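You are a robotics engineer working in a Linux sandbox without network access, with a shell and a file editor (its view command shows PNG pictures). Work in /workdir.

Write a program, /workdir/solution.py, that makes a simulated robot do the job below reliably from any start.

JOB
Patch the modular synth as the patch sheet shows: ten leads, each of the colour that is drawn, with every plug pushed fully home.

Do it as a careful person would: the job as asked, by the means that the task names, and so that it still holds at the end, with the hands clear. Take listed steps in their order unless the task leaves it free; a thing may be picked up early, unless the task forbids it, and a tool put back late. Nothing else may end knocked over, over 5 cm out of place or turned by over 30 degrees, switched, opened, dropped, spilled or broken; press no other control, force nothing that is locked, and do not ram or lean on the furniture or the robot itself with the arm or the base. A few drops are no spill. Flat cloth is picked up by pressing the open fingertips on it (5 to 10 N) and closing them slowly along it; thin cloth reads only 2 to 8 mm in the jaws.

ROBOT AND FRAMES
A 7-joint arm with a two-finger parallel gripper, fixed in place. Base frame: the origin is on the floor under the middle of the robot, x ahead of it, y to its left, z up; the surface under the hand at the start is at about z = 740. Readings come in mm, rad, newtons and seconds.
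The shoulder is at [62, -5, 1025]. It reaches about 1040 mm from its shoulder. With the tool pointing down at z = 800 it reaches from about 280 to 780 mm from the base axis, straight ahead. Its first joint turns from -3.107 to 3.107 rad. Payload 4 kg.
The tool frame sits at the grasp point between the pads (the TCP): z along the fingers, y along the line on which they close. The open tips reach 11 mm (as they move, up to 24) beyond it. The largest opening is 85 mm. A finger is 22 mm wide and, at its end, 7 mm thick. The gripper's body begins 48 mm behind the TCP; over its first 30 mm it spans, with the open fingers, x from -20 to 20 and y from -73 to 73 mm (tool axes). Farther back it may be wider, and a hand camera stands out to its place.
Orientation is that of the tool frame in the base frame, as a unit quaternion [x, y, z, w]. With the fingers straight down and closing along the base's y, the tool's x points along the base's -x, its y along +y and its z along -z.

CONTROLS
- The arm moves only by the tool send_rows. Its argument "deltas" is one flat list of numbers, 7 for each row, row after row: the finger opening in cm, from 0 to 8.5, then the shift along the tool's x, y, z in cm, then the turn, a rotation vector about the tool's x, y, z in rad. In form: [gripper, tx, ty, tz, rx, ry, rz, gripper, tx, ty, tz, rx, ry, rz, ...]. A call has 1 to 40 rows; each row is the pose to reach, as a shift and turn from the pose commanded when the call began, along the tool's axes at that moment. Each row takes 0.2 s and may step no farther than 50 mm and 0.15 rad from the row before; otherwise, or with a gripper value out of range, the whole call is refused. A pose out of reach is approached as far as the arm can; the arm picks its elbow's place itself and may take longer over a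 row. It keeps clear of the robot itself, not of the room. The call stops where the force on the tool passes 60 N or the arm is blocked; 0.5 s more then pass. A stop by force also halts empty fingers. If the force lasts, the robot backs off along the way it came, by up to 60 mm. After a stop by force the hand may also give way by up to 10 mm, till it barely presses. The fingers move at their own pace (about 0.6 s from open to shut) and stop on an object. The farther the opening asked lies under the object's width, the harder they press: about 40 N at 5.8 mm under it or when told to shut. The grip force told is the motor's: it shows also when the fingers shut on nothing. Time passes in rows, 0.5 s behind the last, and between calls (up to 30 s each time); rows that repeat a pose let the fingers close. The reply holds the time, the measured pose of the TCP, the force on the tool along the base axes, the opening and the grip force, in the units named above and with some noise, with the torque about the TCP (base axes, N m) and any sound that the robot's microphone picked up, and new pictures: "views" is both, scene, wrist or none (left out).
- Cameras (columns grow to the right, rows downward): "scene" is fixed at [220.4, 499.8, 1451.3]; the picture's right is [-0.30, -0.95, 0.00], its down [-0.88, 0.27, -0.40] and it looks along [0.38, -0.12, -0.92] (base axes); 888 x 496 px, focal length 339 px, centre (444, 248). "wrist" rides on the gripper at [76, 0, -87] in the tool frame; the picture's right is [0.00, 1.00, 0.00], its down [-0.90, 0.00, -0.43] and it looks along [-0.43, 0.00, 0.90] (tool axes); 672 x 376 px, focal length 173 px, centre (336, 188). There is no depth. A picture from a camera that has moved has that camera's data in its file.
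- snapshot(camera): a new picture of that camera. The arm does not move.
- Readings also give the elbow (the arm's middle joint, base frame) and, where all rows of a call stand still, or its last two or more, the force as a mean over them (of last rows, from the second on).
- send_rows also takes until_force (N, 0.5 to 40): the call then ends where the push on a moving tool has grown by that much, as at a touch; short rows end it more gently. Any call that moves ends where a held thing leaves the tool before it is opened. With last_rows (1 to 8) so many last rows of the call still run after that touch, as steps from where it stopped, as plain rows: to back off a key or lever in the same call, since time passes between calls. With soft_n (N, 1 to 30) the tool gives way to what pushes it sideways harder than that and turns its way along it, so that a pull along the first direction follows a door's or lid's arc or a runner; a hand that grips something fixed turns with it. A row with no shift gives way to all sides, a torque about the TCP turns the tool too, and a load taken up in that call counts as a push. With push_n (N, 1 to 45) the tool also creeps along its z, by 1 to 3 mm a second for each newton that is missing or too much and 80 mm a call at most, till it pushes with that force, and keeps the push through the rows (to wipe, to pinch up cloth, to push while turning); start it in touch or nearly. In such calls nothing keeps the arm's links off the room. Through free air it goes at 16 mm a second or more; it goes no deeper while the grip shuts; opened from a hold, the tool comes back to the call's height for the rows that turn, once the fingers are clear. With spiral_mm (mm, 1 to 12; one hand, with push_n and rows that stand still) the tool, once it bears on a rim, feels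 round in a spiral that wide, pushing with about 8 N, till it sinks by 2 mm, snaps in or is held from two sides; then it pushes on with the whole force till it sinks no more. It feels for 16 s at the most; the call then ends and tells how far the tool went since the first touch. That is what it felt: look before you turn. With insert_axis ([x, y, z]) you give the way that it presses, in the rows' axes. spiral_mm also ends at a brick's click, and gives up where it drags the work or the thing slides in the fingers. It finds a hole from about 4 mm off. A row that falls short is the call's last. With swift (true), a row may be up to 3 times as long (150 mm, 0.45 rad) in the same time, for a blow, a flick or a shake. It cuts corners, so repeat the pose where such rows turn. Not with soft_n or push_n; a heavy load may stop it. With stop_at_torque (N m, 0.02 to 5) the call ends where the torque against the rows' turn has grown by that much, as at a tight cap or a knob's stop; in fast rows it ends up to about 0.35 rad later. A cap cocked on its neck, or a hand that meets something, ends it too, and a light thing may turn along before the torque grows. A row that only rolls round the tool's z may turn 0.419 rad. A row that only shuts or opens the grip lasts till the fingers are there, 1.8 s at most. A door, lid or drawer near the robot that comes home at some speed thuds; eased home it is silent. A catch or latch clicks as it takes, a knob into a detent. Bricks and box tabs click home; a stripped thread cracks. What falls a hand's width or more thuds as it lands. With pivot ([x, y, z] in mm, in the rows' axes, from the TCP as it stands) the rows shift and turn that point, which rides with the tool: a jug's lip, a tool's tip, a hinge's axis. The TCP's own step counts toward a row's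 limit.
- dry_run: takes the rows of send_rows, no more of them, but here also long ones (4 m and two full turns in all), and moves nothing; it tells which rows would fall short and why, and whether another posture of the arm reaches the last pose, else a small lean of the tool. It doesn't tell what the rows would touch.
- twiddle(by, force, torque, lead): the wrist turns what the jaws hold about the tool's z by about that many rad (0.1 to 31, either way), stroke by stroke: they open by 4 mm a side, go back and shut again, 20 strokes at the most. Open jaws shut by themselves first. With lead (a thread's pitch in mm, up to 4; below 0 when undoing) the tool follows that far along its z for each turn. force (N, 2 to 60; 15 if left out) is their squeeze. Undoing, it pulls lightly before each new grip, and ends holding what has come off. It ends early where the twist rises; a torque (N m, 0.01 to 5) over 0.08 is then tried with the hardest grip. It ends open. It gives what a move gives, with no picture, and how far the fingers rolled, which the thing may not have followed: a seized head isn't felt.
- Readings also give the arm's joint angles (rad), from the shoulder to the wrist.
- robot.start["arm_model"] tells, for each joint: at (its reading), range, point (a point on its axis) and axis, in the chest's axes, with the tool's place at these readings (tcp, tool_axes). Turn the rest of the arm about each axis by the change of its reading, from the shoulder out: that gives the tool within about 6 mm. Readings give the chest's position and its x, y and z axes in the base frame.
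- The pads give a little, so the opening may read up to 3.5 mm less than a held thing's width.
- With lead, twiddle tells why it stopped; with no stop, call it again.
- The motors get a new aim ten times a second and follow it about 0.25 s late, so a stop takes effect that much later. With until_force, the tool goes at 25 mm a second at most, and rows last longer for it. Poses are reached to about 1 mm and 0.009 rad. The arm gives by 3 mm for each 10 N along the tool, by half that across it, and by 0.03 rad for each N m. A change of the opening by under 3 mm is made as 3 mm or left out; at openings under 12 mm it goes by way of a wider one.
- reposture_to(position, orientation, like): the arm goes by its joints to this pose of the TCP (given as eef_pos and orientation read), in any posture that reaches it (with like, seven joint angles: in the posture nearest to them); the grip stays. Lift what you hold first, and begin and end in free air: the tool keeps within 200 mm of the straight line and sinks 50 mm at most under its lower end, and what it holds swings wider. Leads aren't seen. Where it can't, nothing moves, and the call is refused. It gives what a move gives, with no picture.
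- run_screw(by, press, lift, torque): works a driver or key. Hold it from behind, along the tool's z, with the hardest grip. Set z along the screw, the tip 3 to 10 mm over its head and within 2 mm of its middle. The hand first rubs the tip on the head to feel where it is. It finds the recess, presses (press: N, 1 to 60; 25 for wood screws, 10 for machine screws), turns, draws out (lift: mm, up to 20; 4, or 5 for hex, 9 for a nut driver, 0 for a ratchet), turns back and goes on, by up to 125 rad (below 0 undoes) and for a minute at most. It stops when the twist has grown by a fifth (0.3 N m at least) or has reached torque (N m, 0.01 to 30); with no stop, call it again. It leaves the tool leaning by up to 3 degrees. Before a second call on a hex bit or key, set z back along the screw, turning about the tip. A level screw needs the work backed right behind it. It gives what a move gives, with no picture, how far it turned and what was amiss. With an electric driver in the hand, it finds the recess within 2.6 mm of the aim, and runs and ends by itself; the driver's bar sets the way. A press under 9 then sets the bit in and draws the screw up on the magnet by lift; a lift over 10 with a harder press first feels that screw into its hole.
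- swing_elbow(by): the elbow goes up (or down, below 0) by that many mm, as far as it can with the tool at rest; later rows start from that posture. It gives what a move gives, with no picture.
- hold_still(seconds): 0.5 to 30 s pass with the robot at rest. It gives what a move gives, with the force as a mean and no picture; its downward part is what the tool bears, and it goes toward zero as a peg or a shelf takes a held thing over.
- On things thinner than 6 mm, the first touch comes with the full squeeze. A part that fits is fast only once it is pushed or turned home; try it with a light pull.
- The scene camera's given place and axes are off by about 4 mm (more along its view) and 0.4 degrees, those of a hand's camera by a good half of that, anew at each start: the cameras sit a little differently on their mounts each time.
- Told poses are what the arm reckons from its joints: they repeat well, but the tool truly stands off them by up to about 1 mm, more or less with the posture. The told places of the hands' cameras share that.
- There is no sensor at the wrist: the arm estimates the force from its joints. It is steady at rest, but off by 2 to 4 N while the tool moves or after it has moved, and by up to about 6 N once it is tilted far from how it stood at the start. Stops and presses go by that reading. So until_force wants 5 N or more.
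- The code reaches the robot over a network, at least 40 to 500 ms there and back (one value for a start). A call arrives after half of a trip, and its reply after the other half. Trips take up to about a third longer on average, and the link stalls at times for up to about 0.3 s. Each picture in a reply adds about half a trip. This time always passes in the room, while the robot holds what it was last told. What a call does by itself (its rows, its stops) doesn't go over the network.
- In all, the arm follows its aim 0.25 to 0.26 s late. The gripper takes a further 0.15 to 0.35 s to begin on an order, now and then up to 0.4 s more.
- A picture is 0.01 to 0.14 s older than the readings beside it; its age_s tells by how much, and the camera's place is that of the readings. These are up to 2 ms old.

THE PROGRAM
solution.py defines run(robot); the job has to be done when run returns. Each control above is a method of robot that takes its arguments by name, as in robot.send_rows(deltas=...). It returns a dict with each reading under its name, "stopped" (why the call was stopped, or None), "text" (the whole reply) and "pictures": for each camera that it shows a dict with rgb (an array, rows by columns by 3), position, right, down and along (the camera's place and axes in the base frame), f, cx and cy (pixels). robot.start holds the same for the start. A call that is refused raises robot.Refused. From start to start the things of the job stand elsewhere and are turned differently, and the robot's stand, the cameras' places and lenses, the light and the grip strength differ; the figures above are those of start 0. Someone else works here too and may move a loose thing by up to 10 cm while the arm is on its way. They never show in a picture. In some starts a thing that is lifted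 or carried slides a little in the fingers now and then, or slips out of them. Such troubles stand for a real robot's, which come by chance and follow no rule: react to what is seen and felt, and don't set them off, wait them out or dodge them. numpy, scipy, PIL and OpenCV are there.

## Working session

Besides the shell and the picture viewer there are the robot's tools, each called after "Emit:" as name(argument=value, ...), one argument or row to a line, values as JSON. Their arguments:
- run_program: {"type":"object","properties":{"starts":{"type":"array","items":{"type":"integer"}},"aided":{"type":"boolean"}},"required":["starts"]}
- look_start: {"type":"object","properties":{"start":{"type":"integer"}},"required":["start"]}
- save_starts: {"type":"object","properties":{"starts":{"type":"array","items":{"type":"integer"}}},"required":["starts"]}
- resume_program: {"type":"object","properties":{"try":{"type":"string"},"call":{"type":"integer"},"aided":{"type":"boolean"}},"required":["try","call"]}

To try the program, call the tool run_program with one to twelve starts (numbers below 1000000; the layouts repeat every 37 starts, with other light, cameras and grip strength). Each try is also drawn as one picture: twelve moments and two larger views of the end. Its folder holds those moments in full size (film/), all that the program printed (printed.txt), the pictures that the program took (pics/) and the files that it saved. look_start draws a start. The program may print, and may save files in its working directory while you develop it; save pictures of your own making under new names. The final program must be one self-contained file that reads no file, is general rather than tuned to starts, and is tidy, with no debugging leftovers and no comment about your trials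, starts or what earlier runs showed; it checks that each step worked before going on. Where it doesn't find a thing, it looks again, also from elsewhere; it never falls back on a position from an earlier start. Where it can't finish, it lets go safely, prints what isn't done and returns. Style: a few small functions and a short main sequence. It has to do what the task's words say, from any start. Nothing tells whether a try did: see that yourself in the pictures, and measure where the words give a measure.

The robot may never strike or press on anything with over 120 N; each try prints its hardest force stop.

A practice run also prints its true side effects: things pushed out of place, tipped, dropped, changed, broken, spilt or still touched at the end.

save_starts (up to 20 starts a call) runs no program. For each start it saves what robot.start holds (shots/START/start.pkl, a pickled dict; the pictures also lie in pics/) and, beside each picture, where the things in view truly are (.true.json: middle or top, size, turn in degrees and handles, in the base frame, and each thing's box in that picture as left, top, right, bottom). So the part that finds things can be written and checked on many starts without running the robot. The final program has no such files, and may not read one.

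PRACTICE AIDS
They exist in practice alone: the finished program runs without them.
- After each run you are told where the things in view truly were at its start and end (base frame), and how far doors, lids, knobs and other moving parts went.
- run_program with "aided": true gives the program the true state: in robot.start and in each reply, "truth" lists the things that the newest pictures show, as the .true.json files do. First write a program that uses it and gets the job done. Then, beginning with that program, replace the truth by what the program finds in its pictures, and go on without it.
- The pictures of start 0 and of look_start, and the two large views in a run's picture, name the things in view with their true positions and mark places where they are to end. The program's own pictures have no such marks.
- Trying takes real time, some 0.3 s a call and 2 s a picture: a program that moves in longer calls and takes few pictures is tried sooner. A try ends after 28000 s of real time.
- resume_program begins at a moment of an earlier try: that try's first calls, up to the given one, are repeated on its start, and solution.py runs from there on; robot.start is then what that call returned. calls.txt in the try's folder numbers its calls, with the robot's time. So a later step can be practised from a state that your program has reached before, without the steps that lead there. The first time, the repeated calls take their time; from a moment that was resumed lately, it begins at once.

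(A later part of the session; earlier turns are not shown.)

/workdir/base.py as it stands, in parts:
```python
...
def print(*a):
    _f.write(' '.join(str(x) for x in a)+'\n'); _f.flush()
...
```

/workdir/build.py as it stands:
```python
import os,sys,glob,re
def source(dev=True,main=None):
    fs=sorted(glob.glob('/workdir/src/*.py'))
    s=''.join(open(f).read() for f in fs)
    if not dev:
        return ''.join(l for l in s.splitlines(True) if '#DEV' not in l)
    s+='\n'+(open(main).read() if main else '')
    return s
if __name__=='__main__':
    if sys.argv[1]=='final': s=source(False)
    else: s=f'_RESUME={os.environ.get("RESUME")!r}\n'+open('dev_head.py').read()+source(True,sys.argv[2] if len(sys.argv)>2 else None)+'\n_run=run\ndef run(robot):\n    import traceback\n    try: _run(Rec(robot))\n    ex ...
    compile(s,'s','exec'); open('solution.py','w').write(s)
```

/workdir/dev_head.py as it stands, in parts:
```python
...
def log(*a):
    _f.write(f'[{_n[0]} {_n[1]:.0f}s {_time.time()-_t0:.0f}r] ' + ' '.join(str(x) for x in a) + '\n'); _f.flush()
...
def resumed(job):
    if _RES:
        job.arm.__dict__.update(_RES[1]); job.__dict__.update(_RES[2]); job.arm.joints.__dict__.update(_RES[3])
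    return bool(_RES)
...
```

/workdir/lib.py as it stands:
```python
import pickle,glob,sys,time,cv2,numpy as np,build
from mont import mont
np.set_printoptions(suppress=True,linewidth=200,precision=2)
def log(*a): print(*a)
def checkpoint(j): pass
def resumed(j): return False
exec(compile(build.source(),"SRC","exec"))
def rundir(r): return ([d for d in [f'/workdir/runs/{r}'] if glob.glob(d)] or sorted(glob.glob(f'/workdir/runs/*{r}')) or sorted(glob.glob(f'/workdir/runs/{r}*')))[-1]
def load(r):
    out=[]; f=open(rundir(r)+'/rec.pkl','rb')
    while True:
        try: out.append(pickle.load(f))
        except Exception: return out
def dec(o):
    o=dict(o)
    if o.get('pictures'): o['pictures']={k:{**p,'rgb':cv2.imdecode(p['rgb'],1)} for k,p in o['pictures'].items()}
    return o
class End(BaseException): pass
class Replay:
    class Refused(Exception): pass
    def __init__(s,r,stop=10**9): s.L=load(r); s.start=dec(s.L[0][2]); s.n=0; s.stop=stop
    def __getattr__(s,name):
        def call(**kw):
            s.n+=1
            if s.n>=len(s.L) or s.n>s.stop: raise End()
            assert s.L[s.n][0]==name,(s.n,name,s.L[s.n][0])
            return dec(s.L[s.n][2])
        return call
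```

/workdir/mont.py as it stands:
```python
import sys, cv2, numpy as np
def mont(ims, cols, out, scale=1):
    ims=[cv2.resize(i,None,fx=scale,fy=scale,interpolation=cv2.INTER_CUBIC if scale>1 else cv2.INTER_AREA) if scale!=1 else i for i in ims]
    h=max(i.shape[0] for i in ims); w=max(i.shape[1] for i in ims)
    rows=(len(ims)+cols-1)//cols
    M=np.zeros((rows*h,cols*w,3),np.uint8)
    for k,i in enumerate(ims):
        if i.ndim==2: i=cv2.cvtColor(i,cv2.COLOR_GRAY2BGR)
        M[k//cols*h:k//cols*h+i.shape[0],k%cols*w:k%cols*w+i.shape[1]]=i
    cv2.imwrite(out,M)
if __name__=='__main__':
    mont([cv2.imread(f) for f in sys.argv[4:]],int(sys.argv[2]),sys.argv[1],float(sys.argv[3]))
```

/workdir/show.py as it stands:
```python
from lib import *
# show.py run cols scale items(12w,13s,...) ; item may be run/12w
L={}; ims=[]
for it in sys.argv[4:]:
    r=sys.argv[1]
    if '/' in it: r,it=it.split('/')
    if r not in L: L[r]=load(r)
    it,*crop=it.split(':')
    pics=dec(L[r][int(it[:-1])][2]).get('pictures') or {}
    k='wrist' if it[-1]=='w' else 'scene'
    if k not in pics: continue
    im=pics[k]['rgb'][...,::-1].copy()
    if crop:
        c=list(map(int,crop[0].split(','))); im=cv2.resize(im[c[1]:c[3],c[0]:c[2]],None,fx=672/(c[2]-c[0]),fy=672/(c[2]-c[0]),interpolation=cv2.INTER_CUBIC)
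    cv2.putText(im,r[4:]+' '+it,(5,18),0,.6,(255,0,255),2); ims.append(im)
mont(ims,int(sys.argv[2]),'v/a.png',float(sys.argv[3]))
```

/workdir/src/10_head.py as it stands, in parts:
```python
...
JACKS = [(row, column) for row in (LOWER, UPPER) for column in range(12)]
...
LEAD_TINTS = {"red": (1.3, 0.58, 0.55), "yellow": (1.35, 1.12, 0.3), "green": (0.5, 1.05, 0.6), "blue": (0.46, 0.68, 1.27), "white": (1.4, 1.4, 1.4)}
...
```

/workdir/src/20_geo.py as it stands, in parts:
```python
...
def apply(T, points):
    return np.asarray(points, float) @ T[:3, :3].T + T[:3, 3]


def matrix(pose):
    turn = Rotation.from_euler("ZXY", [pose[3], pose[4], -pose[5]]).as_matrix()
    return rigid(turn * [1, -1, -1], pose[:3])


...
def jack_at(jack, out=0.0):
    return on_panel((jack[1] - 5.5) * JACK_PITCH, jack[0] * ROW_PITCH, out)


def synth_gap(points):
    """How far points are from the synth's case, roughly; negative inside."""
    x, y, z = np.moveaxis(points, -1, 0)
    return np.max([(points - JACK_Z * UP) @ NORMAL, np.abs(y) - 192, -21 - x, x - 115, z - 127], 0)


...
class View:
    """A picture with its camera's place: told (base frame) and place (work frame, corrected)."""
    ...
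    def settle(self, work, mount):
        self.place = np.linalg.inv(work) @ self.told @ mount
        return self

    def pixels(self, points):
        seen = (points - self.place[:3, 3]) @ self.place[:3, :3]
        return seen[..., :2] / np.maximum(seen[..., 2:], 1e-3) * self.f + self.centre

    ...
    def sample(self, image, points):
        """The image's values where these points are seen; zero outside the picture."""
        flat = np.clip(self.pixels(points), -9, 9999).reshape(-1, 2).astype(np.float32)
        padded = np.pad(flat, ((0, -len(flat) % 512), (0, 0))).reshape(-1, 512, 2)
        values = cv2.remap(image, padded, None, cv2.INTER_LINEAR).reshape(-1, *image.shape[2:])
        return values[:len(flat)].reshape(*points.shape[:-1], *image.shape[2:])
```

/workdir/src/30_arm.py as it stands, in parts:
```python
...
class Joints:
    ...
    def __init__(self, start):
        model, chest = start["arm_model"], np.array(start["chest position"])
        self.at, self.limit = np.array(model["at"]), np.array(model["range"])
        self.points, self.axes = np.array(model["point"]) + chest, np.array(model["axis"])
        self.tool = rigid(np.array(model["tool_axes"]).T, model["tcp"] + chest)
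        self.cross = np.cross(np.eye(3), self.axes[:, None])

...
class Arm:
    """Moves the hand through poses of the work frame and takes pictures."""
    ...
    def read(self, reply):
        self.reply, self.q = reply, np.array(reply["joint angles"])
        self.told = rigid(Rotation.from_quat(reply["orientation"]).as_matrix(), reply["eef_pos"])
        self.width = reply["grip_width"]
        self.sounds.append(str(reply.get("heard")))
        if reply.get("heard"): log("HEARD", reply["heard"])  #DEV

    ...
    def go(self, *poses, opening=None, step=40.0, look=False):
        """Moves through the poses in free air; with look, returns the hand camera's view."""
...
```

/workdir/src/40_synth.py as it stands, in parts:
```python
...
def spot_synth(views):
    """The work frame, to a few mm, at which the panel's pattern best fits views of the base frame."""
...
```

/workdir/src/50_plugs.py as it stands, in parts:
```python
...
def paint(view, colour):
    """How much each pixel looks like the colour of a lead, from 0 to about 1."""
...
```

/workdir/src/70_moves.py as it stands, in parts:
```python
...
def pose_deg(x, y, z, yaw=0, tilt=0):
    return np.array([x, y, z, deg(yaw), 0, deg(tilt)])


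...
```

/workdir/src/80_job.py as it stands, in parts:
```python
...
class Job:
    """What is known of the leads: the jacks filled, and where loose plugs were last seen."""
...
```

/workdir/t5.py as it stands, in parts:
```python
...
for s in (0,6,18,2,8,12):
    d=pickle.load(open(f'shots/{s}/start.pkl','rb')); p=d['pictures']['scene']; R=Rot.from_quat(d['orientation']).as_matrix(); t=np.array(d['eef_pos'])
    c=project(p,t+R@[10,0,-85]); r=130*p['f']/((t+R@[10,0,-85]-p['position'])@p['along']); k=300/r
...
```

View /workdir/start0/pics/000_scene.png

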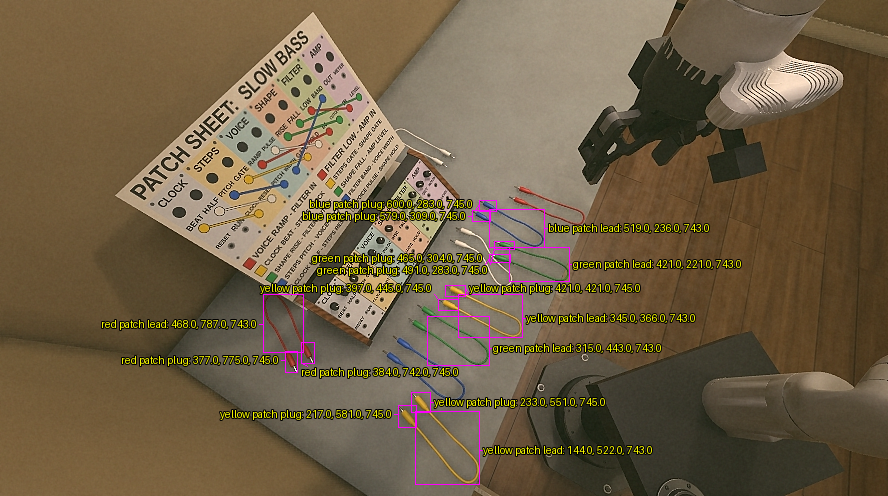

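View /workdir/runs/013_start1/film.png

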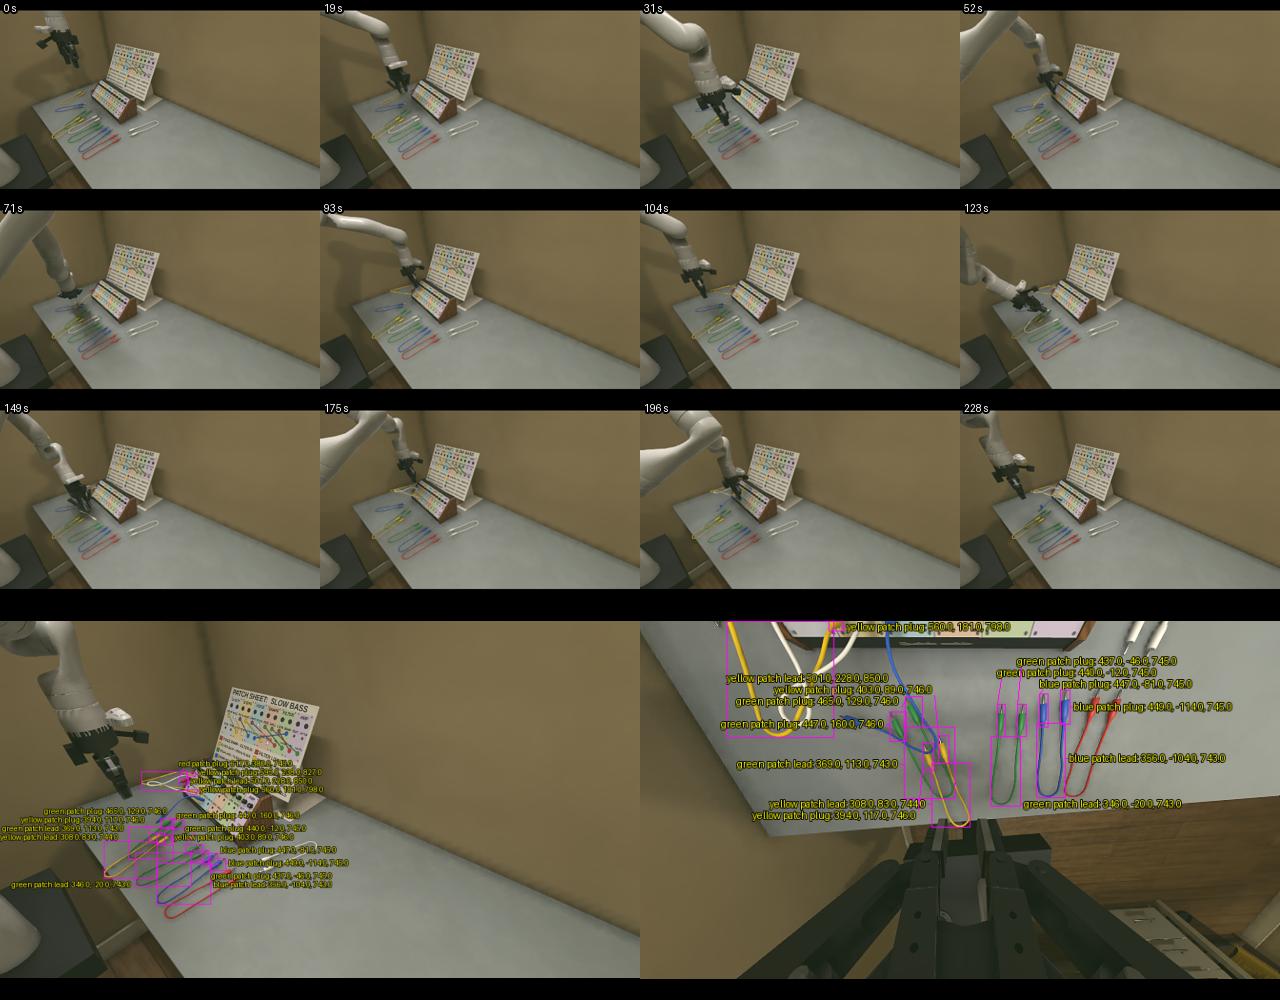

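```bash
cd /workdir && cat runs/013_start1/dbg.txt | cut -c1-260 | head -120; ls runs/013_start1/film; tail -20 runs/013_start1/calls.txt
```

```text
[7 19s 15r] fit [ 0.42  1.44  0.53  0.   -2.14 -1.54  1.76  0.    0.   -0.  ] 131 0.09
[13 33s 27r] survey red [ -90.31 -279.78    6.64   -0.07    0.      0.8 ] [ -88.31 -245.85    6.85   -0.06   -0.01    0.79] [ 43.07 276.49   6.32  -2.86  -0.07   0.72] [ 34.02 308.93   8.67  -2.82  -0.35   0.71]
[13 33s 27r] survey yellow [-41.11 301.2    6.28   0.29  -0.01   0.6 ] [-51.05 333.68   6.35   0.3    0.01   0.59] [-156.08   -3.28    7.24    0.26   -0.02    0.57] [-169.1    23.28    7.44    0.28   -0.      0.54]
[13 33s 27r] survey green [-110.83  -99.5     7.06   -0.     -0.02    0.63] [-99.16  42.46   7.07   0.45  -0.06   0.62] [-110.82 -133.47    7.16   -0.     -0.02    0.62] [-120.97   71.13    6.98    0.38   -0.04    0.6 ]
[13 33s 27r] survey blue [-97.64 165.89   7.11  -0.46  -0.03   0.67] [ -91.34 -200.64    6.99    0.16   -0.      0.67] [ -96.83 -167.01    7.14    0.16   -0.02    0.62] [-112.25  135.37    7.08   -0.44   -0.03    0.61]
[13 33s 27r] survey white [   3.26 -274.9     5.75    2.92    0.01    0.92] [  -3.41 -308.56    5.73    2.93    0.04    0.82] [-89.59 -65.01   9.01   0.01  -0.03   0.82] [-89.94 -31.3    9.02   0.01  -0.04   0.79] [130.39 209.93   6.5    1.63   0.03   0.59]
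[13 33s 27r] STEP yellow (0, 2) [-0.14  0.49  0.5   1.83 -0.46  0.76  0.81]
[16 42s 32r] close [-41.11 301.2    6.28   0.29  -0.01   0.6 ] 3 [-40.88 301.88   4.51   0.3   -0.     0.64]
[16 42s 32r] grasp [ 0. 48.] 0.0
[18 46s 33r] lowered None [ 0.11 -0.22  0.05] [1.56 0.55 1.2 ]
[20 48s 36r] held [-0.23 -0.69  0.  ] 0.62 10.8
[23 56s 45r] poke [0. 0.] [-0.42  0.05  5.15] 5.3 False 10.8
[24 59s 50r] HEARD snap
[24 59s 50r] push [-0.4   0.   15.51] 19.3 snap 10.8
[27 62s 54r] STEP yellow (1, 0) [-0.12  0.82 -0.88  1.5  -2.43 -1.11  2.14]
[29 67s 57r] ends [-122.01  211.47    7.39    1.39    0.18    0.62] [-156.15   -2.6     6.42    0.28   -0.03    0.58]
[32 74s 64r] close [-122.01  211.47    7.39    1.39    0.18    0.62] 3 [-121.96  213.67    7.22    1.41    0.21    0.58]
[32 74s 64r] grasp [ 0. 48.] 21.291168346168877
[34 78s 66r] lowered None [0.06 0.05 0.23] [-1.29 -0.12 -0.2 ]
[36 81s 70r] held [ 1.56 -0.28 -0.01] 0.62 10.8
[39 89s 86r] poke [0. 0.] [ 0.23 -0.85  5.26] 5.7 False 10.8
[40 93s 92r] HEARD snap
[40 93s 92r] push [-0.27  0.29 16.33] 18.3 snap 10.8
[43 96s 97r] STEP white (0, 3) [ 0.81  0.79  0.71  1.28 -0.49  1.2  -0.2 ]
[43 96s 97r] TROUBLE no way to take the plug
[51 110s 108r] survey red [ -90.31 -279.7     6.74   -0.05   -0.01    0.8 ] [ -88.38 -245.76    6.65   -0.05   -0.02    0.8 ] [ 43.16 276.86   8.71  -2.86  -0.28   0.73] [ 33.66 309.26   6.83  -2.84  -0.14   0.71]
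[51 110s 108r] survey yellow [-156.21   -3.27    7.11    0.26   -0.01    0.57] [-169.12   23.43    7.3     0.29    0.      0.54]
[51 110s 108r] survey green [-110.89  -99.42    6.87   -0.01   -0.03    0.63] [-99.17  42.62   6.98   0.44  -0.05   0.63] [-110.78 -133.42    6.89   -0.     -0.03    0.62] [-120.62   71.42    6.81    0.38    0.02    0.43]
[51 110s 108r] survey blue [ -91.33 -200.52    6.92    0.16    0.      0.67] [ -96.9  -167.      6.8     0.16   -0.02    0.63] [-112.16  135.37    7.28   -0.43   -0.01    0.57] [-97.75 165.97   7.11  -0.44  -0.02   0.57]
[51 110s 108r] survey white [   4.03 -275.31    5.75    2.92    0.02    0.92] [  -3.05 -309.26    5.58    2.94   -0.      0.83] [-89.86 -64.99   8.83   0.01  -0.03   0.82] [-90.04 -31.02   8.53   0.02  -0.04   0.79]
[53 117s 113r] close [-90.04 -31.02   8.53   0.02  -0.04   0.79] 2 [-90.11 -31.18   6.09   0.    -0.04   0.85]
[53 117s 113r] grasp [-20.  36.] 0.0
[55 121s 115r] lowered None [0.06 0.71 0.69] [ 0.78 -0.83  1.5 ]
[57 123s 121r] held [ 1.44 -1.04 -0.1 ] 0.61 11.2
[60 131s 137r] poke [0. 0.] [-0.81  0.34  5.64] 5.7 False 10.8
[61 134s 144r] push [-1.64  0.16 11.74] 3.7 None 10.8
[62 137s 150r] HEARD snap
[62 137s 150r] push [-0.71  0.91 15.97] 22.6 snap 10.8
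[65 141s 156r] STEP white (1, 1) [-0.13  0.95 -0.92  1.28 -2.48 -1.41  2.18]
[67 145s 159r] ends [-99.55 -49.94  10.66  -1.3    0.38   0.89] [-142.57   62.     39.66   -1.05    0.61    0.4 ]
[70 154s 167r] close [-99.55 -49.94  10.66  -1.3    0.38   0.89] 3 [-99.54 -50.26   9.12  -1.29   0.24   0.86]
[70 154s 167r] grasp [ 0. 48.] 6.980944705108527
[72 158s 169r] lowered None [-0.35 -0.25 -0.99] [ 0.13 -2.4   1.1 ]
[74 161s 175r] held [ 0.27 -0.15 -0.01] 0.79 10.8
[77 168s 195r] poke [0. 0.] [0.09 0.86 5.39] 5.3 False 10.8
[78 172s 202r] HEARD snap
[78 172s 202r] push [-0.    0.47 15.22] 17.3 snap 10.8
[81 175s 206r] STEP blue (0, 4) [-0.09  0.92 -1.05  1.33 -2.28 -1.31  2.05]
[84 182s 215r] close [-112.16  135.37    7.28   -0.43   -0.01    0.57] 3 [-112.09  135.7     5.04   -0.44   -0.01    0.69]
[84 182s 215r] grasp [ 0. 48.] 0.0
[86 186s 217r] lowered None [ 0.85 -0.27 -1.57] [ 0.32 -0.17  4.  ]
[88 188s 221r] held [ 0.24 -0.62 -0.  ] 0.74 10.8
[91 196s 234r] poke [0. 0.] [-0.01  0.23  5.34] 5.7 False 10.8
[92 200s 241r] HEARD snap
[92 200s 241r] push [ 0.    0.09 15.3 ] 19.7 snap 10.8
[95 203s 246r] STEP blue (1, 2) [-0.37  0.94 -1.22  1.62 -2.14 -1.23  1.99]
[97 208s 250r] ends [ -91.02 -200.75    5.29    0.13    0.02    0.71] [ -96.61 -167.17    5.34    0.13    0.03    0.7 ]
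[97 208s 250r] TROUBLE the other end of the blue lead is not seen
[101 214s 256r] ends [ -90.98 -200.37    5.84    0.13    0.03    0.71] [ -96.5  -166.66    6.09    0.13    0.03    0.69]
[101 214s 256r] TROUBLE the other end of the blue lead is not seen
[105 220s 260r] ends [ -90.91 -200.93    5.04    0.13    0.02    0.72] [ -96.6  -166.83    5.64    0.14    0.01    0.7 ]
[105 220s 260r] TROUBLE the other end of the blue lead is not seen
[109 226s 264r] ends [ -90.94 -200.68    5.61    0.14    0.02    0.72] [ -96.51 -166.86    5.84    0.14    0.02    0.7 ]
[109 226s 264r] TROUBLE the other end of the blue lead is not seen
[111 228s 265r] Traceback (most recent call last):
  File "solution.py", line 856, in run
    try: _run(Rec(robot))
         ~~~~^^^^^^^^^^^^
  File "solution.py", line 848, in run
    job.plug_in(colour, jack, mate)
    ~~~~~~~~~~~^^^^^^^^^^^^^^^^^^^^
  File "solution.py", line 826, in plug_in
    raise Trouble(f"the {colour} plug could not be put into {jack}")
<run_path>.Trouble: the blue plug could not be put into (1, 2)

00_0s.png
01_19s.png
02_31s.png
03_52s.png
04_71s.png
05_93s.png
06_104s.png
07_123s.png
08_149s.png
09_175s.png
10_196s.png
11_228s.png
92 199.8 s send_rows
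93 200.6 s send_rows
94 202.2 s send_rows
95 203.2 s send_rows
96 205.7 s send_rows
97 207.8 s send_rows
98 209.2 s send_rows
99 210.2 s send_rows
100 212.2 s send_rows
101 214.2 s send_rows
102 215.3 s send_rows
103 216.3 s send_rows
104 218.2 s send_rows
105 220.3 s send_rows
106 221.3 s send_rows
107 222.3 s send_rows
108 224.4 s send_rows
109 226.4 s send_rows
110 227.4 s send_rows
111 228.4 s send_rows
```

```bash
cd /workdir && python3 - <<'E'
from lib import *
L=load('013_start1'); s=L[0][2]
print(np.array(s['arm_model']['range'])); print(np.array(s['arm_model']['point'])); print(np.array(s['arm_model']['axis']), s['arm_model']['at'])
print([ (i,) for i,l in enumerate(L) if l[2].get('pictures')])
for i in range(13,45): print(i, np.array(L[i][2]['joint angles']), np.array(L[i][2]['elbow']))
import pickle
st=pickle.load(open('runs/013_start1/state_95.pkl','rb')); print(st[1].keys(), st[2].keys())
E
python3 show.py 013_start1 2 1 96w 97w 82w 83w 66w 67w; python3 -c "import matplotlib; print(matplotlib.__version__)"
```

```text
[[-3.05  3.05]
 [-2.2   2.2 ]
 [-3.05  3.05]
 [ 0.03  2.53]
 [-3.05  3.05]
 [-2.04  2.04]
 [-3.05  3.05]]
[[  60.     0.  -128.4]
 [  57.1   -4.5    0. ]
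 [ 126.6  -56.   191.9]
 [ 196.3  -97.   386.2]
 [ 365.1   24.   367.2]
 [ 452.3   83.1  356.4]
 [ 452.    83.3  188.9]]
[[ 0.    0.    1.  ]
 [ 0.53  0.85  0.  ]
 [-0.35  0.22 -0.91]
 [-0.49  0.79  0.37]
 [-0.82 -0.56  0.1 ]
 [-0.56  0.83  0.  ]
 [ 0.   -0.    1.  ]] [-0.56392, 0.4222, -1.15139, 1.50063, 0.38467, 1.46904, 2.54888]
[(0,), (2,), (3,), (4,), (5,), (6,), (7,), (8,), (9,), (10,), (11,), (12,), (13,), (14,), (15,), (16,), (20,), (21,), (27,), (28,), (29,), (30,), (31,), (32,), (36,), (37,), (43,), (46,), (47,), (48,), (49,), (50,), (51,), (52,), (53,), (57,), (58,), (65,), (66,), (67,), (68,), (69,), (70,), (74,), (75,), (81,), (82,), (83,), (84,), (88,), (89,), (95,), (96,), (97,), (100,), (101,), (104,), (105,), (108,), (109,)]
13 [-0.14  0.49  0.5   1.83 -0.46  0.76  0.81] [ 258.9  -35.  1393.9]
14 [ 0.7   0.85 -0.45  2.07 -1.09 -0.96  0.53] [ 304.1  198.  1304.9]
15 [ 0.32  0.96 -0.6   2.31 -0.42 -1.1  -0.05] [ 387.   100.2 1269.8]
16 [ 0.99  0.86 -0.19  1.9  -1.45 -0.9   0.86] [ 238.9  264.2 1300.1]
17 [ 0.73  0.93 -0.29  1.97 -1.   -0.84  0.48] [ 311.8  220.  1280. ]
18 [ 0.74  0.96 -0.29  1.97 -0.97 -0.85  0.45] [ 318.  227. 1268.]
19 [ 0.73  0.96 -0.29  1.97 -0.96 -0.85  0.45] [ 319.1  224.8 1269.1]
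20 [ 0.78  0.81 -0.33  2.07 -1.09 -0.87  0.49] [ 280.9  209.1 1315. ]
21 [-0.1   0.86 -0.85  1.57 -2.38 -1.02  2.08] [ 373.9  -39.9 1302. ]
22 [-0.1   0.87 -0.85  1.57 -2.37 -1.02  2.08] [ 374.9  -40.  1301.1]
23 [-0.1   0.89 -0.84  1.54 -2.37 -1.03  2.09] [ 381.   -39.1 1293.9]
24 [-0.09  0.91 -0.82  1.51 -2.38 -1.03  2.12] [ 387.   -35.2 1288. ]
25 [-0.09  0.9  -0.82  1.53 -2.37 -1.01  2.1 ] [ 384.9  -36.  1290. ]
26 [-0.09  0.9  -0.82  1.53 -2.37 -1.01  2.1 ] [ 384.9  -36.  1290. ]
27 [-0.12  0.82 -0.88  1.5  -2.43 -1.11  2.14] [ 361.   -43.  1315.9]
28 [ 0.14  0.62 -0.92  1.83 -2.49 -0.98  1.7 ] [ 300.    25.9 1368.9]
29 [-0.39  0.44 -1.04  2.14 -2.56 -0.81  2.04] [ 219.2  -75.  1407. ]
30 [-0.38  0.83 -0.85  2.2  -0.72 -0.01  1.84] [ 341.9 -120.  1312.9]
31 [-0.26  0.91 -0.52  1.78 -0.58  0.73  1.52] [ 378.1  -90.9 1285.1]
32 [-0.32  0.89 -0.97  2.41 -0.47 -0.52  1.66] [ 364.  -109.9 1294.1]
33 [-0.21  0.93 -0.78  2.12 -0.57 -0.08  1.67] [ 384.9  -78.2 1281.2]
34 [-0.22  0.98 -0.78  2.12 -0.54 -0.12  1.67] [ 396.8  -80.9 1264. ]
35 [-0.22  0.98 -0.78  2.12 -0.54 -0.12  1.67] [ 396.8  -80.9 1264. ]
36 [-0.31  0.78 -0.79  2.17 -0.55  0.05  1.64] [ 334.9  -97.  1327.9]
37 [ 0.81  0.82  0.69  1.36 -0.51  1.09 -0.18] [ 276.9  221.1 1310.1]
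38 [ 0.81  0.82  0.69  1.36 -0.52  1.1  -0.17] [ 279.1  220.9 1307.9]
39 [ 0.8   0.84  0.68  1.34 -0.52  1.1  -0.17] [ 286.1  221.  1302. ]
40 [ 0.78  0.87  0.68  1.3  -0.54  1.12 -0.15] [ 295.8  224.1 1292.1]
41 [ 0.79  0.87  0.69  1.32 -0.54  1.1  -0.16] [ 292.9  224.  1293.9]
42 [ 0.79  0.87  0.69  1.32 -0.54  1.1  -0.16] [ 292.9  224.  1293.9]
43 [ 0.81  0.79  0.71  1.28 -0.49  1.2  -0.2 ] [ 273.   212.1 1319. ]
44 [ 0.81  0.79  0.71  1.28 -0.49  1.2  -0.2 ] [ 273.   212.1 1319. ]
dict_keys(['work', 'mount', 'opening', 'grey', 'plugs', 'cords', 'sounds', 'q', 'told', 'width', 'aim']) dict_keys(['filled', 'loose'])Traceback (most recent call last):
  File "<string>", line 1, in <module>
    import matplotlib; print(matplotlib.__version__)
    ^^^^^^^^^^^^^^^^^
ModuleNotFoundError: No module named 'matplotlib'
```

View /workdir/v/a.png

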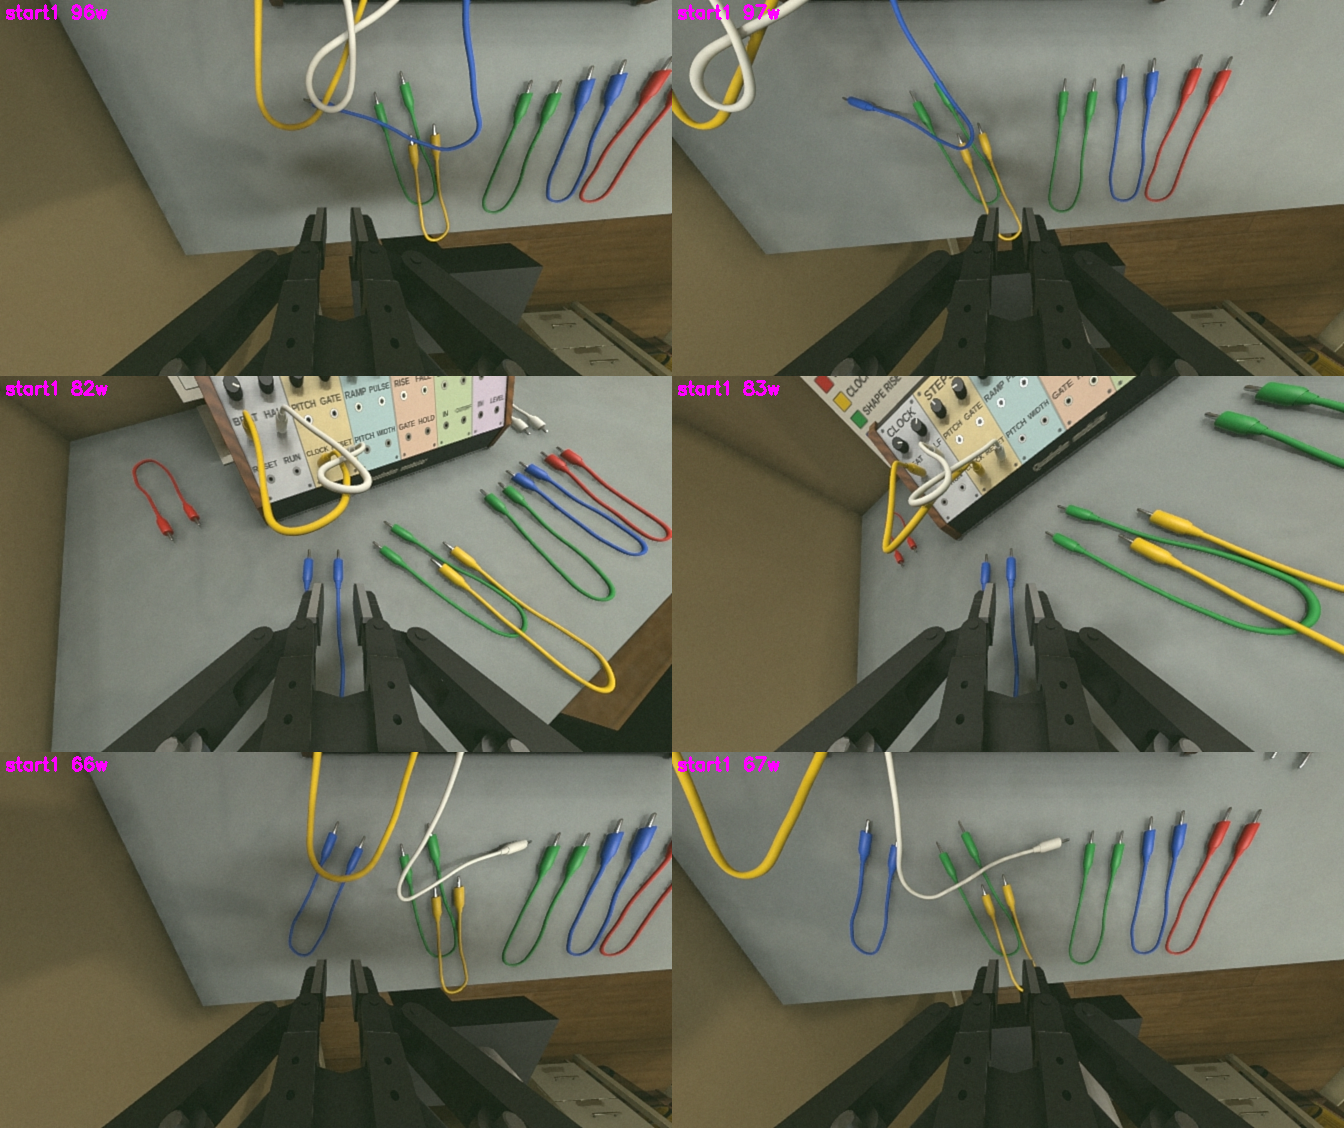

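```bash
cd /workdir && cat > m_e1.py <<'E'
def scan(arm, y):
    return [arm.go(p, look=True) for p in (pose_deg(-190, y+120, 210, 0, 8), pose_deg(-120, y+45, 215, 0, 0), pose_deg(-190, y-30, 210, 0, 8), pose_deg(-130, y-130, 215, 0, 0))]
def deltas(arm, poses):
    d=[]
    for pose in poses:
        step = np.linalg.inv(arm.aim) @ arm.work @ matrix(pose)
        d += [arm.opening / 10, *step[:3, 3] / 10, *Rotation.from_matrix(step[:3, :3]).as_rotvec()]
    return [float(v) for v in d]
def run(robot):
    arm = Arm(robot); job = Job(arm); resumed(job)
    arm.go(np.r_[arm.pose[0]-30, arm.pose[1], 200, arm.pose[3:]], pose_deg(-170, 0, 240, 0, 5))
    log(arm.q)
    r=robot.dry_run(deltas=deltas(arm,[pose_deg(-300,0,100,0,60),pose_deg(-100,0,100,170,40),pose_deg(200,300,300,0,0)])); log({k:v for k,v in r.items() if k!='pictures'})
    r=robot.dry_run(deltas=deltas(arm,[pose_deg(-150,0,200,0,10)])); log({k:v for k,v in r.items() if k!='pictures'})
    like=[float(np.arctan2(arm.told[1,3],arm.told[0,3])),0.4,0,1.6,0,1.0,0]
    try:
        r=robot.reposture_to(position=list(arm.reply['eef_pos']),orientation=list(arm.reply['orientation']),like=like); arm.read(r); log(r['text'])
    except robot.Refused as e: log('refused',e)
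    arm.aim=arm.told
    scan(arm,60)
E
RESUME=/workdir/runs/013_start1/state_95.pkl python3 build.py dev m_e1.py
```

```text
(no output)
```

Emit:
resume_program(
  try="013_start1",
  call=95,
)

```text
start 1: the program ran to its end; ended at 211 s after 8 calls; force stops 0; side effects: none; picture: runs/014_start1/film.png
truly, at the start (base frame, mm): yellow patch lead middle [308.0, 83.0, 744.0]; yellow patch plug middle [394.0, 117.0, 746.0], turned 101.0 degrees; yellow patch plug middle [404.0, 89.0, 745.0], turned 100.0 degrees; blue patch lead middle [356.0, -104.0, 743.0]; blue patch plug middle [447.0, -81.0, 745.0], turned 94.0 degrees; blue patch plug middle [449.0, -114.0, 745.0], turned 94.0 degrees; yellow patch lead middle [453.0, 379.0, 743.0]; yellow patch plug middle [541.0, 414.0, 745.0], turned 101.0 degrees; yellow patch plug middle [548.0, 381.0, 745.0], turned 102.0 degrees; red patch lead middle [711.0, 381.0, 743.0]; red patch plug middle [617.0, 380.0, 745.0], turned 101.0 degrees; red patch plug middle [623.0, 347.0, 745.0], turned 101.0 degrees; green patch lead middle [346.0, -20.0, 743.0]; green patch plug middle [440.0, -12.0, 745.0], turned 84.0 degrees; green patch plug middle [437.0, -46.0, 745.0], turned 84.0 degrees; green patch lead middle [369.0, 113.0, 743.0]
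truly, at the end (base frame, mm): yellow patch lead middle [308.0, 83.0, 744.0]; yellow patch plug middle [394.0, 117.0, 746.0], turned 101.0 degrees; yellow patch plug middle [403.0, 89.0, 746.0], turned 101.0 degrees; blue patch lead middle [356.0, -104.0, 743.0]; blue patch plug middle [447.0, -81.0, 745.0], turned 94.0 degrees; blue patch plug middle [449.0, -114.0, 745.0], turned 94.0 degrees; yellow patch lead middle [501.0, 228.0, 850.0]; yellow patch plug middle [595.0, 238.0, 827.0], turned 117.0 degrees; yellow patch plug middle [560.0, 181.0, 798.0], turned 85.0 degrees; red patch lead middle [711.0, 381.0, 743.0]; red patch plug middle [617.0, 380.0, 745.0], turned 101.0 degrees; red patch plug middle [623.0, 347.0, 745.0], turned 101.0 degrees; green patch lead middle [346.0, -20.0, 743.0]; green patch plug middle [440.0, -12.0, 745.0], turned 84.0 degrees; green patch plug middle [437.0, -46.0, 745.0], turned 84.0 degrees; green patch lead middle [369.0, 113.0, 743.0]
```

```bash
cd /workdir && cat runs/014_start1/dbg.txt | cut -c1-1500; python3 show.py 014_start1 2 1 5w 6w 7w 8w
```

```text
[1 205s 196r] [-0.77  0.6  -1.63  1.98 -2.41 -1.24  1.92]
[2 205s 197r] {'stopped': None, 'text': 'would fall short: row 1, 2, 3 (row 1: joint 4 at its end (1 is at the shoulder); short by 110.0 mm and 0.559 rad; no clear posture reaches the last pose from here)', 'would fall short': 'row 1, 2, 3 (row 1: joint 4 at its end (1 is at the shoulder); short by 110.0 mm and 0.559 rad; no clear posture reaches the last pose from here)'}
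[3 205s 197r] {'stopped': None, 'text': 'every row is in reach', 'every row is in reach': ''}
[3 205s 198r] refused it found no way there; nothing movedTraceback (most recent call last):
  File "/workdir/show.py", line 9, in <module>
    pics=dec(L[r][int(it[:-1])][2]).get('pictures') or {}
             ~~~~^^^^^^^^^^^^^^
IndexError: list index out of range
```

View /workdir/v/a.png

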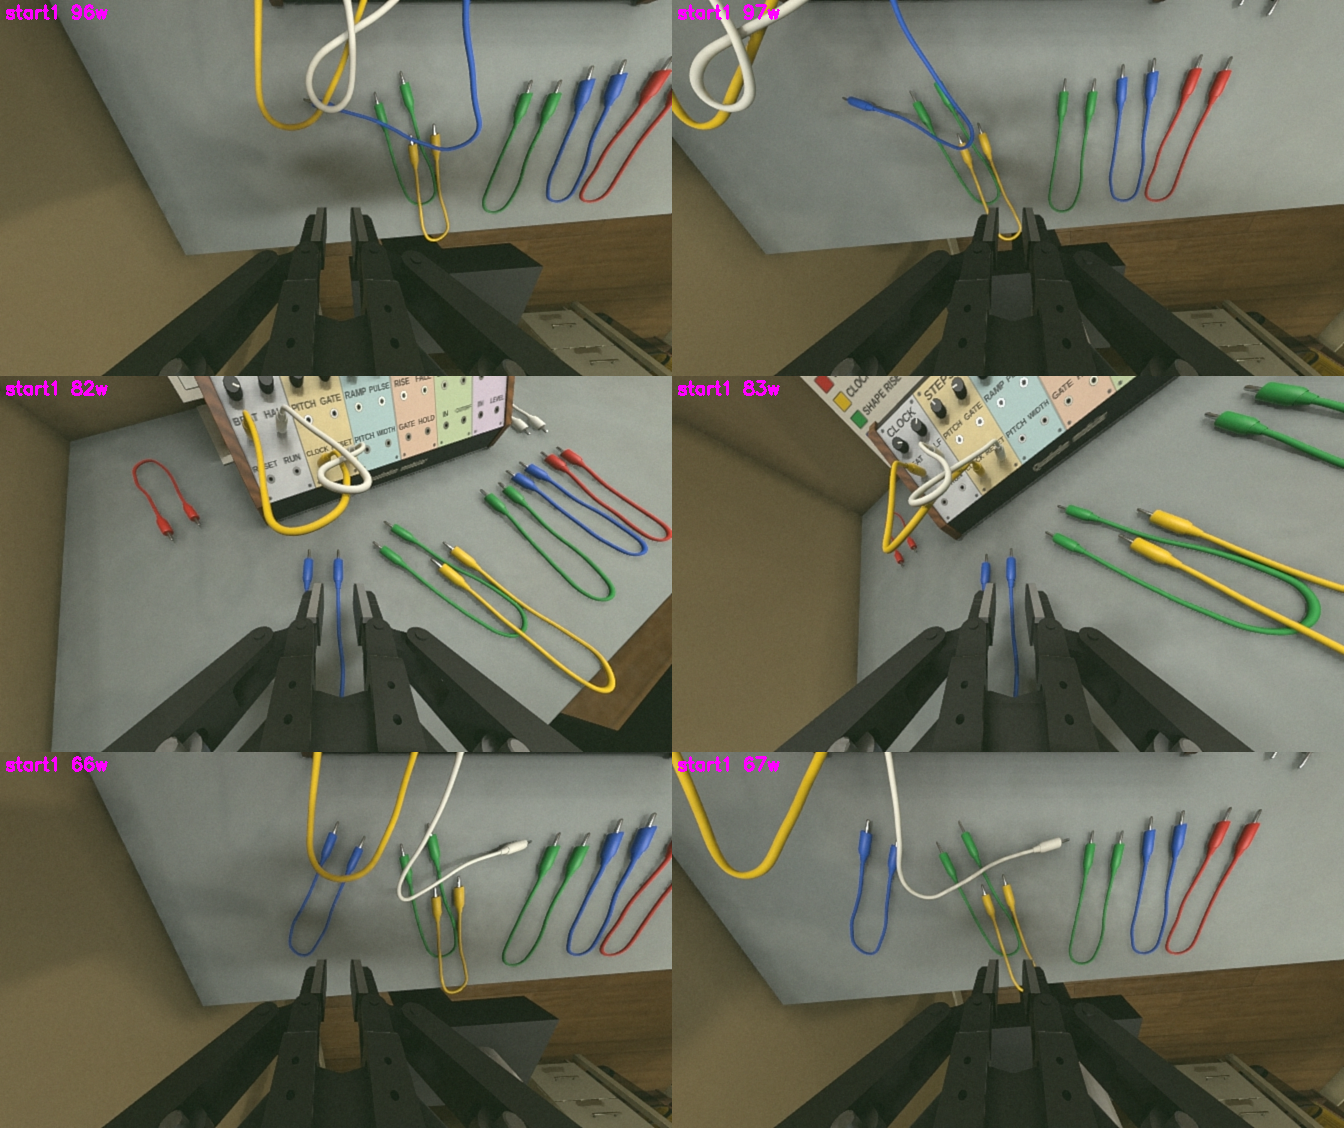

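```bash
cd /workdir && python3 show.py 014_start1 2 1 4w 5w 6w 7w && cat > cordlib.py <<'E'
from lib import *
import lib
def views_of(run,calls,state):
    st=pickle.load(open(state,'rb'))[1]; L=load(run); out=[]
    for c in calls:
        v=View(dec(L[c][2])['pictures']['wrist']).settle(st['work'],st['mount']); v.grey=st['grey']; out.append(v)
    return out
BGR=dict(red=(0,0,230),yellow=(0,190,230),green=(0,160,0),blue=(230,80,0),white=(255,255,255))
def plot(cords,extra=(),s=1.0):
    top=np.full((int(380*s),int(700*s),3),110,np.uint8); side=np.full((int(380*s),int(260*s),3),110,np.uint8)
    T=lambda p:(int((350-p[1])*s),int((80-p[0])*s)); S=lambda p:(int((10+p[2])*s),int((80-p[0])*s))
    for x in range(-300,80,50): cv2.line(top,T((x,350,0)),T((x,-350,0)),(125,)*3); cv2.line(side,S((x,0,0)),S((x,0,250)),(125,)*3); cv2.putText(top,str(x),T((x,350,0)),0,.35,(0,0,0))
    for y in range(-300,350,100): cv2.line(top,T((80,y,0)),T((-300,y,0)),(125,)*3); cv2.putText(top,str(y),T((-295,y,0)),0,.35,(0,0,0))
    for z in range(0,250,50): cv2.line(side,S((80,0,z)),S((-300,0,z)),(125,)*3); cv2.putText(side,str(z),S((-295,0,z)),0,.35,(0,0,0))
    for j in JACKS: cv2.circle(top,T(jack_at(j)),2,(0,0,0)); cv2.circle(side,S(jack_at(j)),2,(0,0,0))
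    for c,P in cords.items():
        for p in P: cv2.circle(top,T(p),1,BGR[c],-1); cv2.circle(side,S(p),1,BGR[c],-1)
    for p in extra: cv2.circle(top,T(p),3,(255,0,255)); cv2.circle(side,S(p),3,(255,0,255))
    return np.hstack([top,np.zeros((top.shape[0],4,3),np.uint8),side])
E
cat > t10.py <<'E'
from cordlib import *
vs=views_of('014_start1',[4,5,6,7],'runs/013_start1/state_95.pkl')
def find_cords(views):
    grid=np.mgrid[-260:40:3,-330:330:3,3:220:3].reshape(3,-1).T.astype(np.float32)
    grid=grid[synth_gap(grid)>30]
    codes,seen=np.full(len(grid),31,np.uint8),np.zeros(len(grid),np.uint8)
    for view in views:
        image=sum((paint(view,c)>0.4).astype(np.uint8)<<k for k,c in enumerate(LEAD_TINTS))
        v,u=(np.indices(image.shape)-view.centre[::-1,None,None])/view.f
        image=np.where((v<0.13)|(np.abs(u)>0.25+1.6*np.maximum(v-0.25,0)),cv2.dilate(image,np.ones((1,1)))+32,0).astype(np.uint8)
        px=np.rint(view.pixels(grid)).astype(int)
        px=np.clip(px,-1,2*view.centre+1).astype(int)
        val=np.pad(image,1)[px[:,1]+1,px[:,0]+1]
        codes&=np.where(val>=32,val,31).astype(np.uint8); seen+=val>=32
        keep=codes>0; grid,codes,seen=grid[keep],codes[keep],seen[keep]
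    return {c:grid[(seen>=3)&(codes>>k&1>0)] for k,c in enumerate(LEAD_TINTS)}
t=time.time(); C=find_cords(vs); print(time.time()-t,{c:len(p) for c,p in C.items()})
cv2.imwrite('v/b.png',plot(C,s=1.3))
E
python3 t10.py
```

```text
0.5379242897033691 {'red': 684, 'yellow': 36345, 'green': 478, 'blue': 510, 'white': 529}
```

View /workdir/v/a.png

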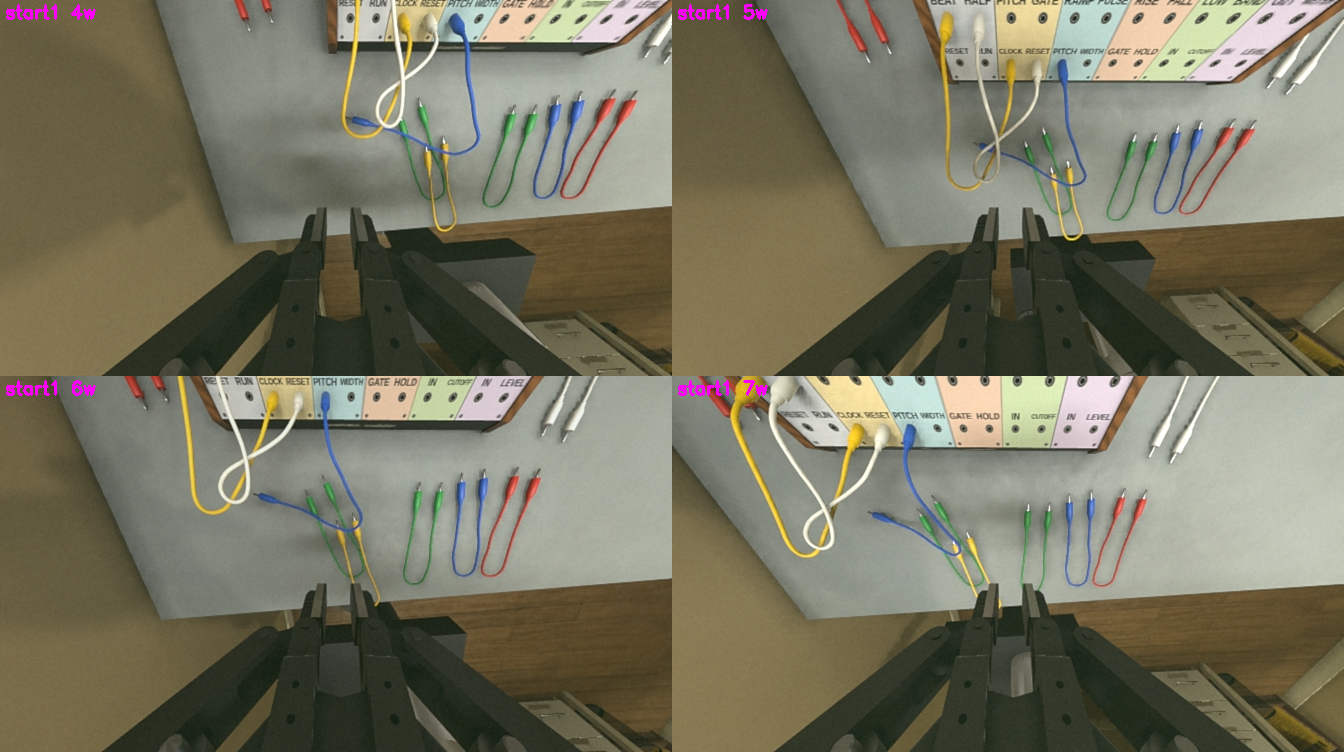

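View /workdir/v/b.png

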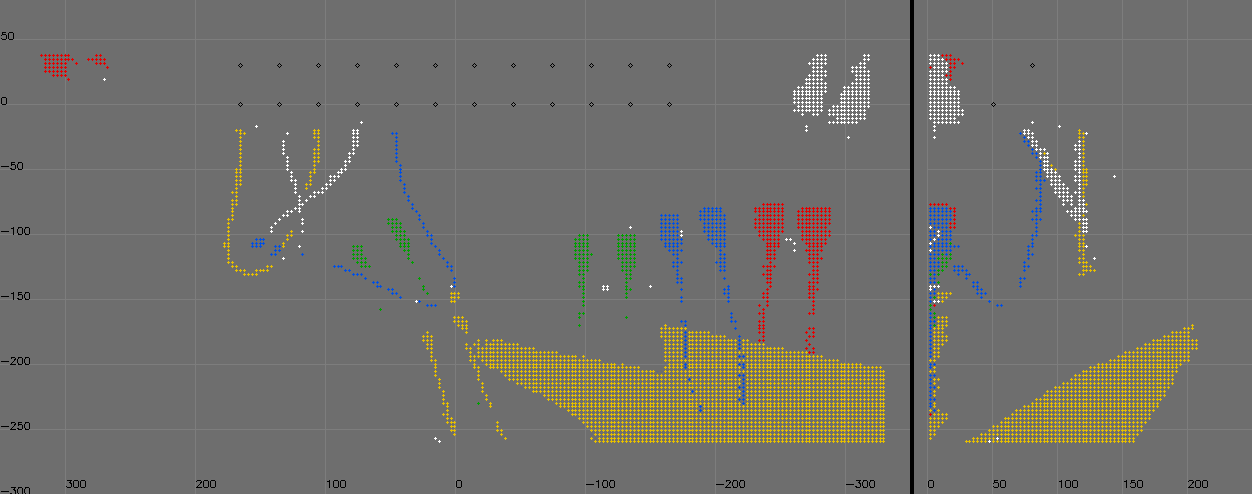

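```bash
cd /workdir && cat > t11.py <<'E'
from lib import *
ims=[]
for s in range(25):
    st=pickle.load(open(f'shots/{s}/start.pkl','rb'))
    vs=[View(p) for p in st['pictures'].values()]
    W=spot_synth(vs)
    v=View(st['pictures']['scene']).settle(W,np.eye(4))
    g=np.moveaxis(np.mgrid[250:-350:-4,450:-750:-4,0:1][...,0],0,-1).astype(float)
    im=v.sample(v.rgb,g)[...,::-1].copy()
    for y in (-390,-540): cv2.line(im,((450-y)//4,(250-90)//4),((450-y)//4,(250+200)//4),(255,0,255),1)
    sh=apply(np.linalg.inv(W),np.array(st['arm_model']['point'][1])+st['chest position'])
    cv2.putText(im,f'{s} {sh[0]:.0f},{sh[1]:.0f}',(3,12),0,.45,(255,255,0),1); ims.append(im)
mont(ims,5,'v/a.png',1.0)
E
python3 t11.py
```

```text
(no output)
```

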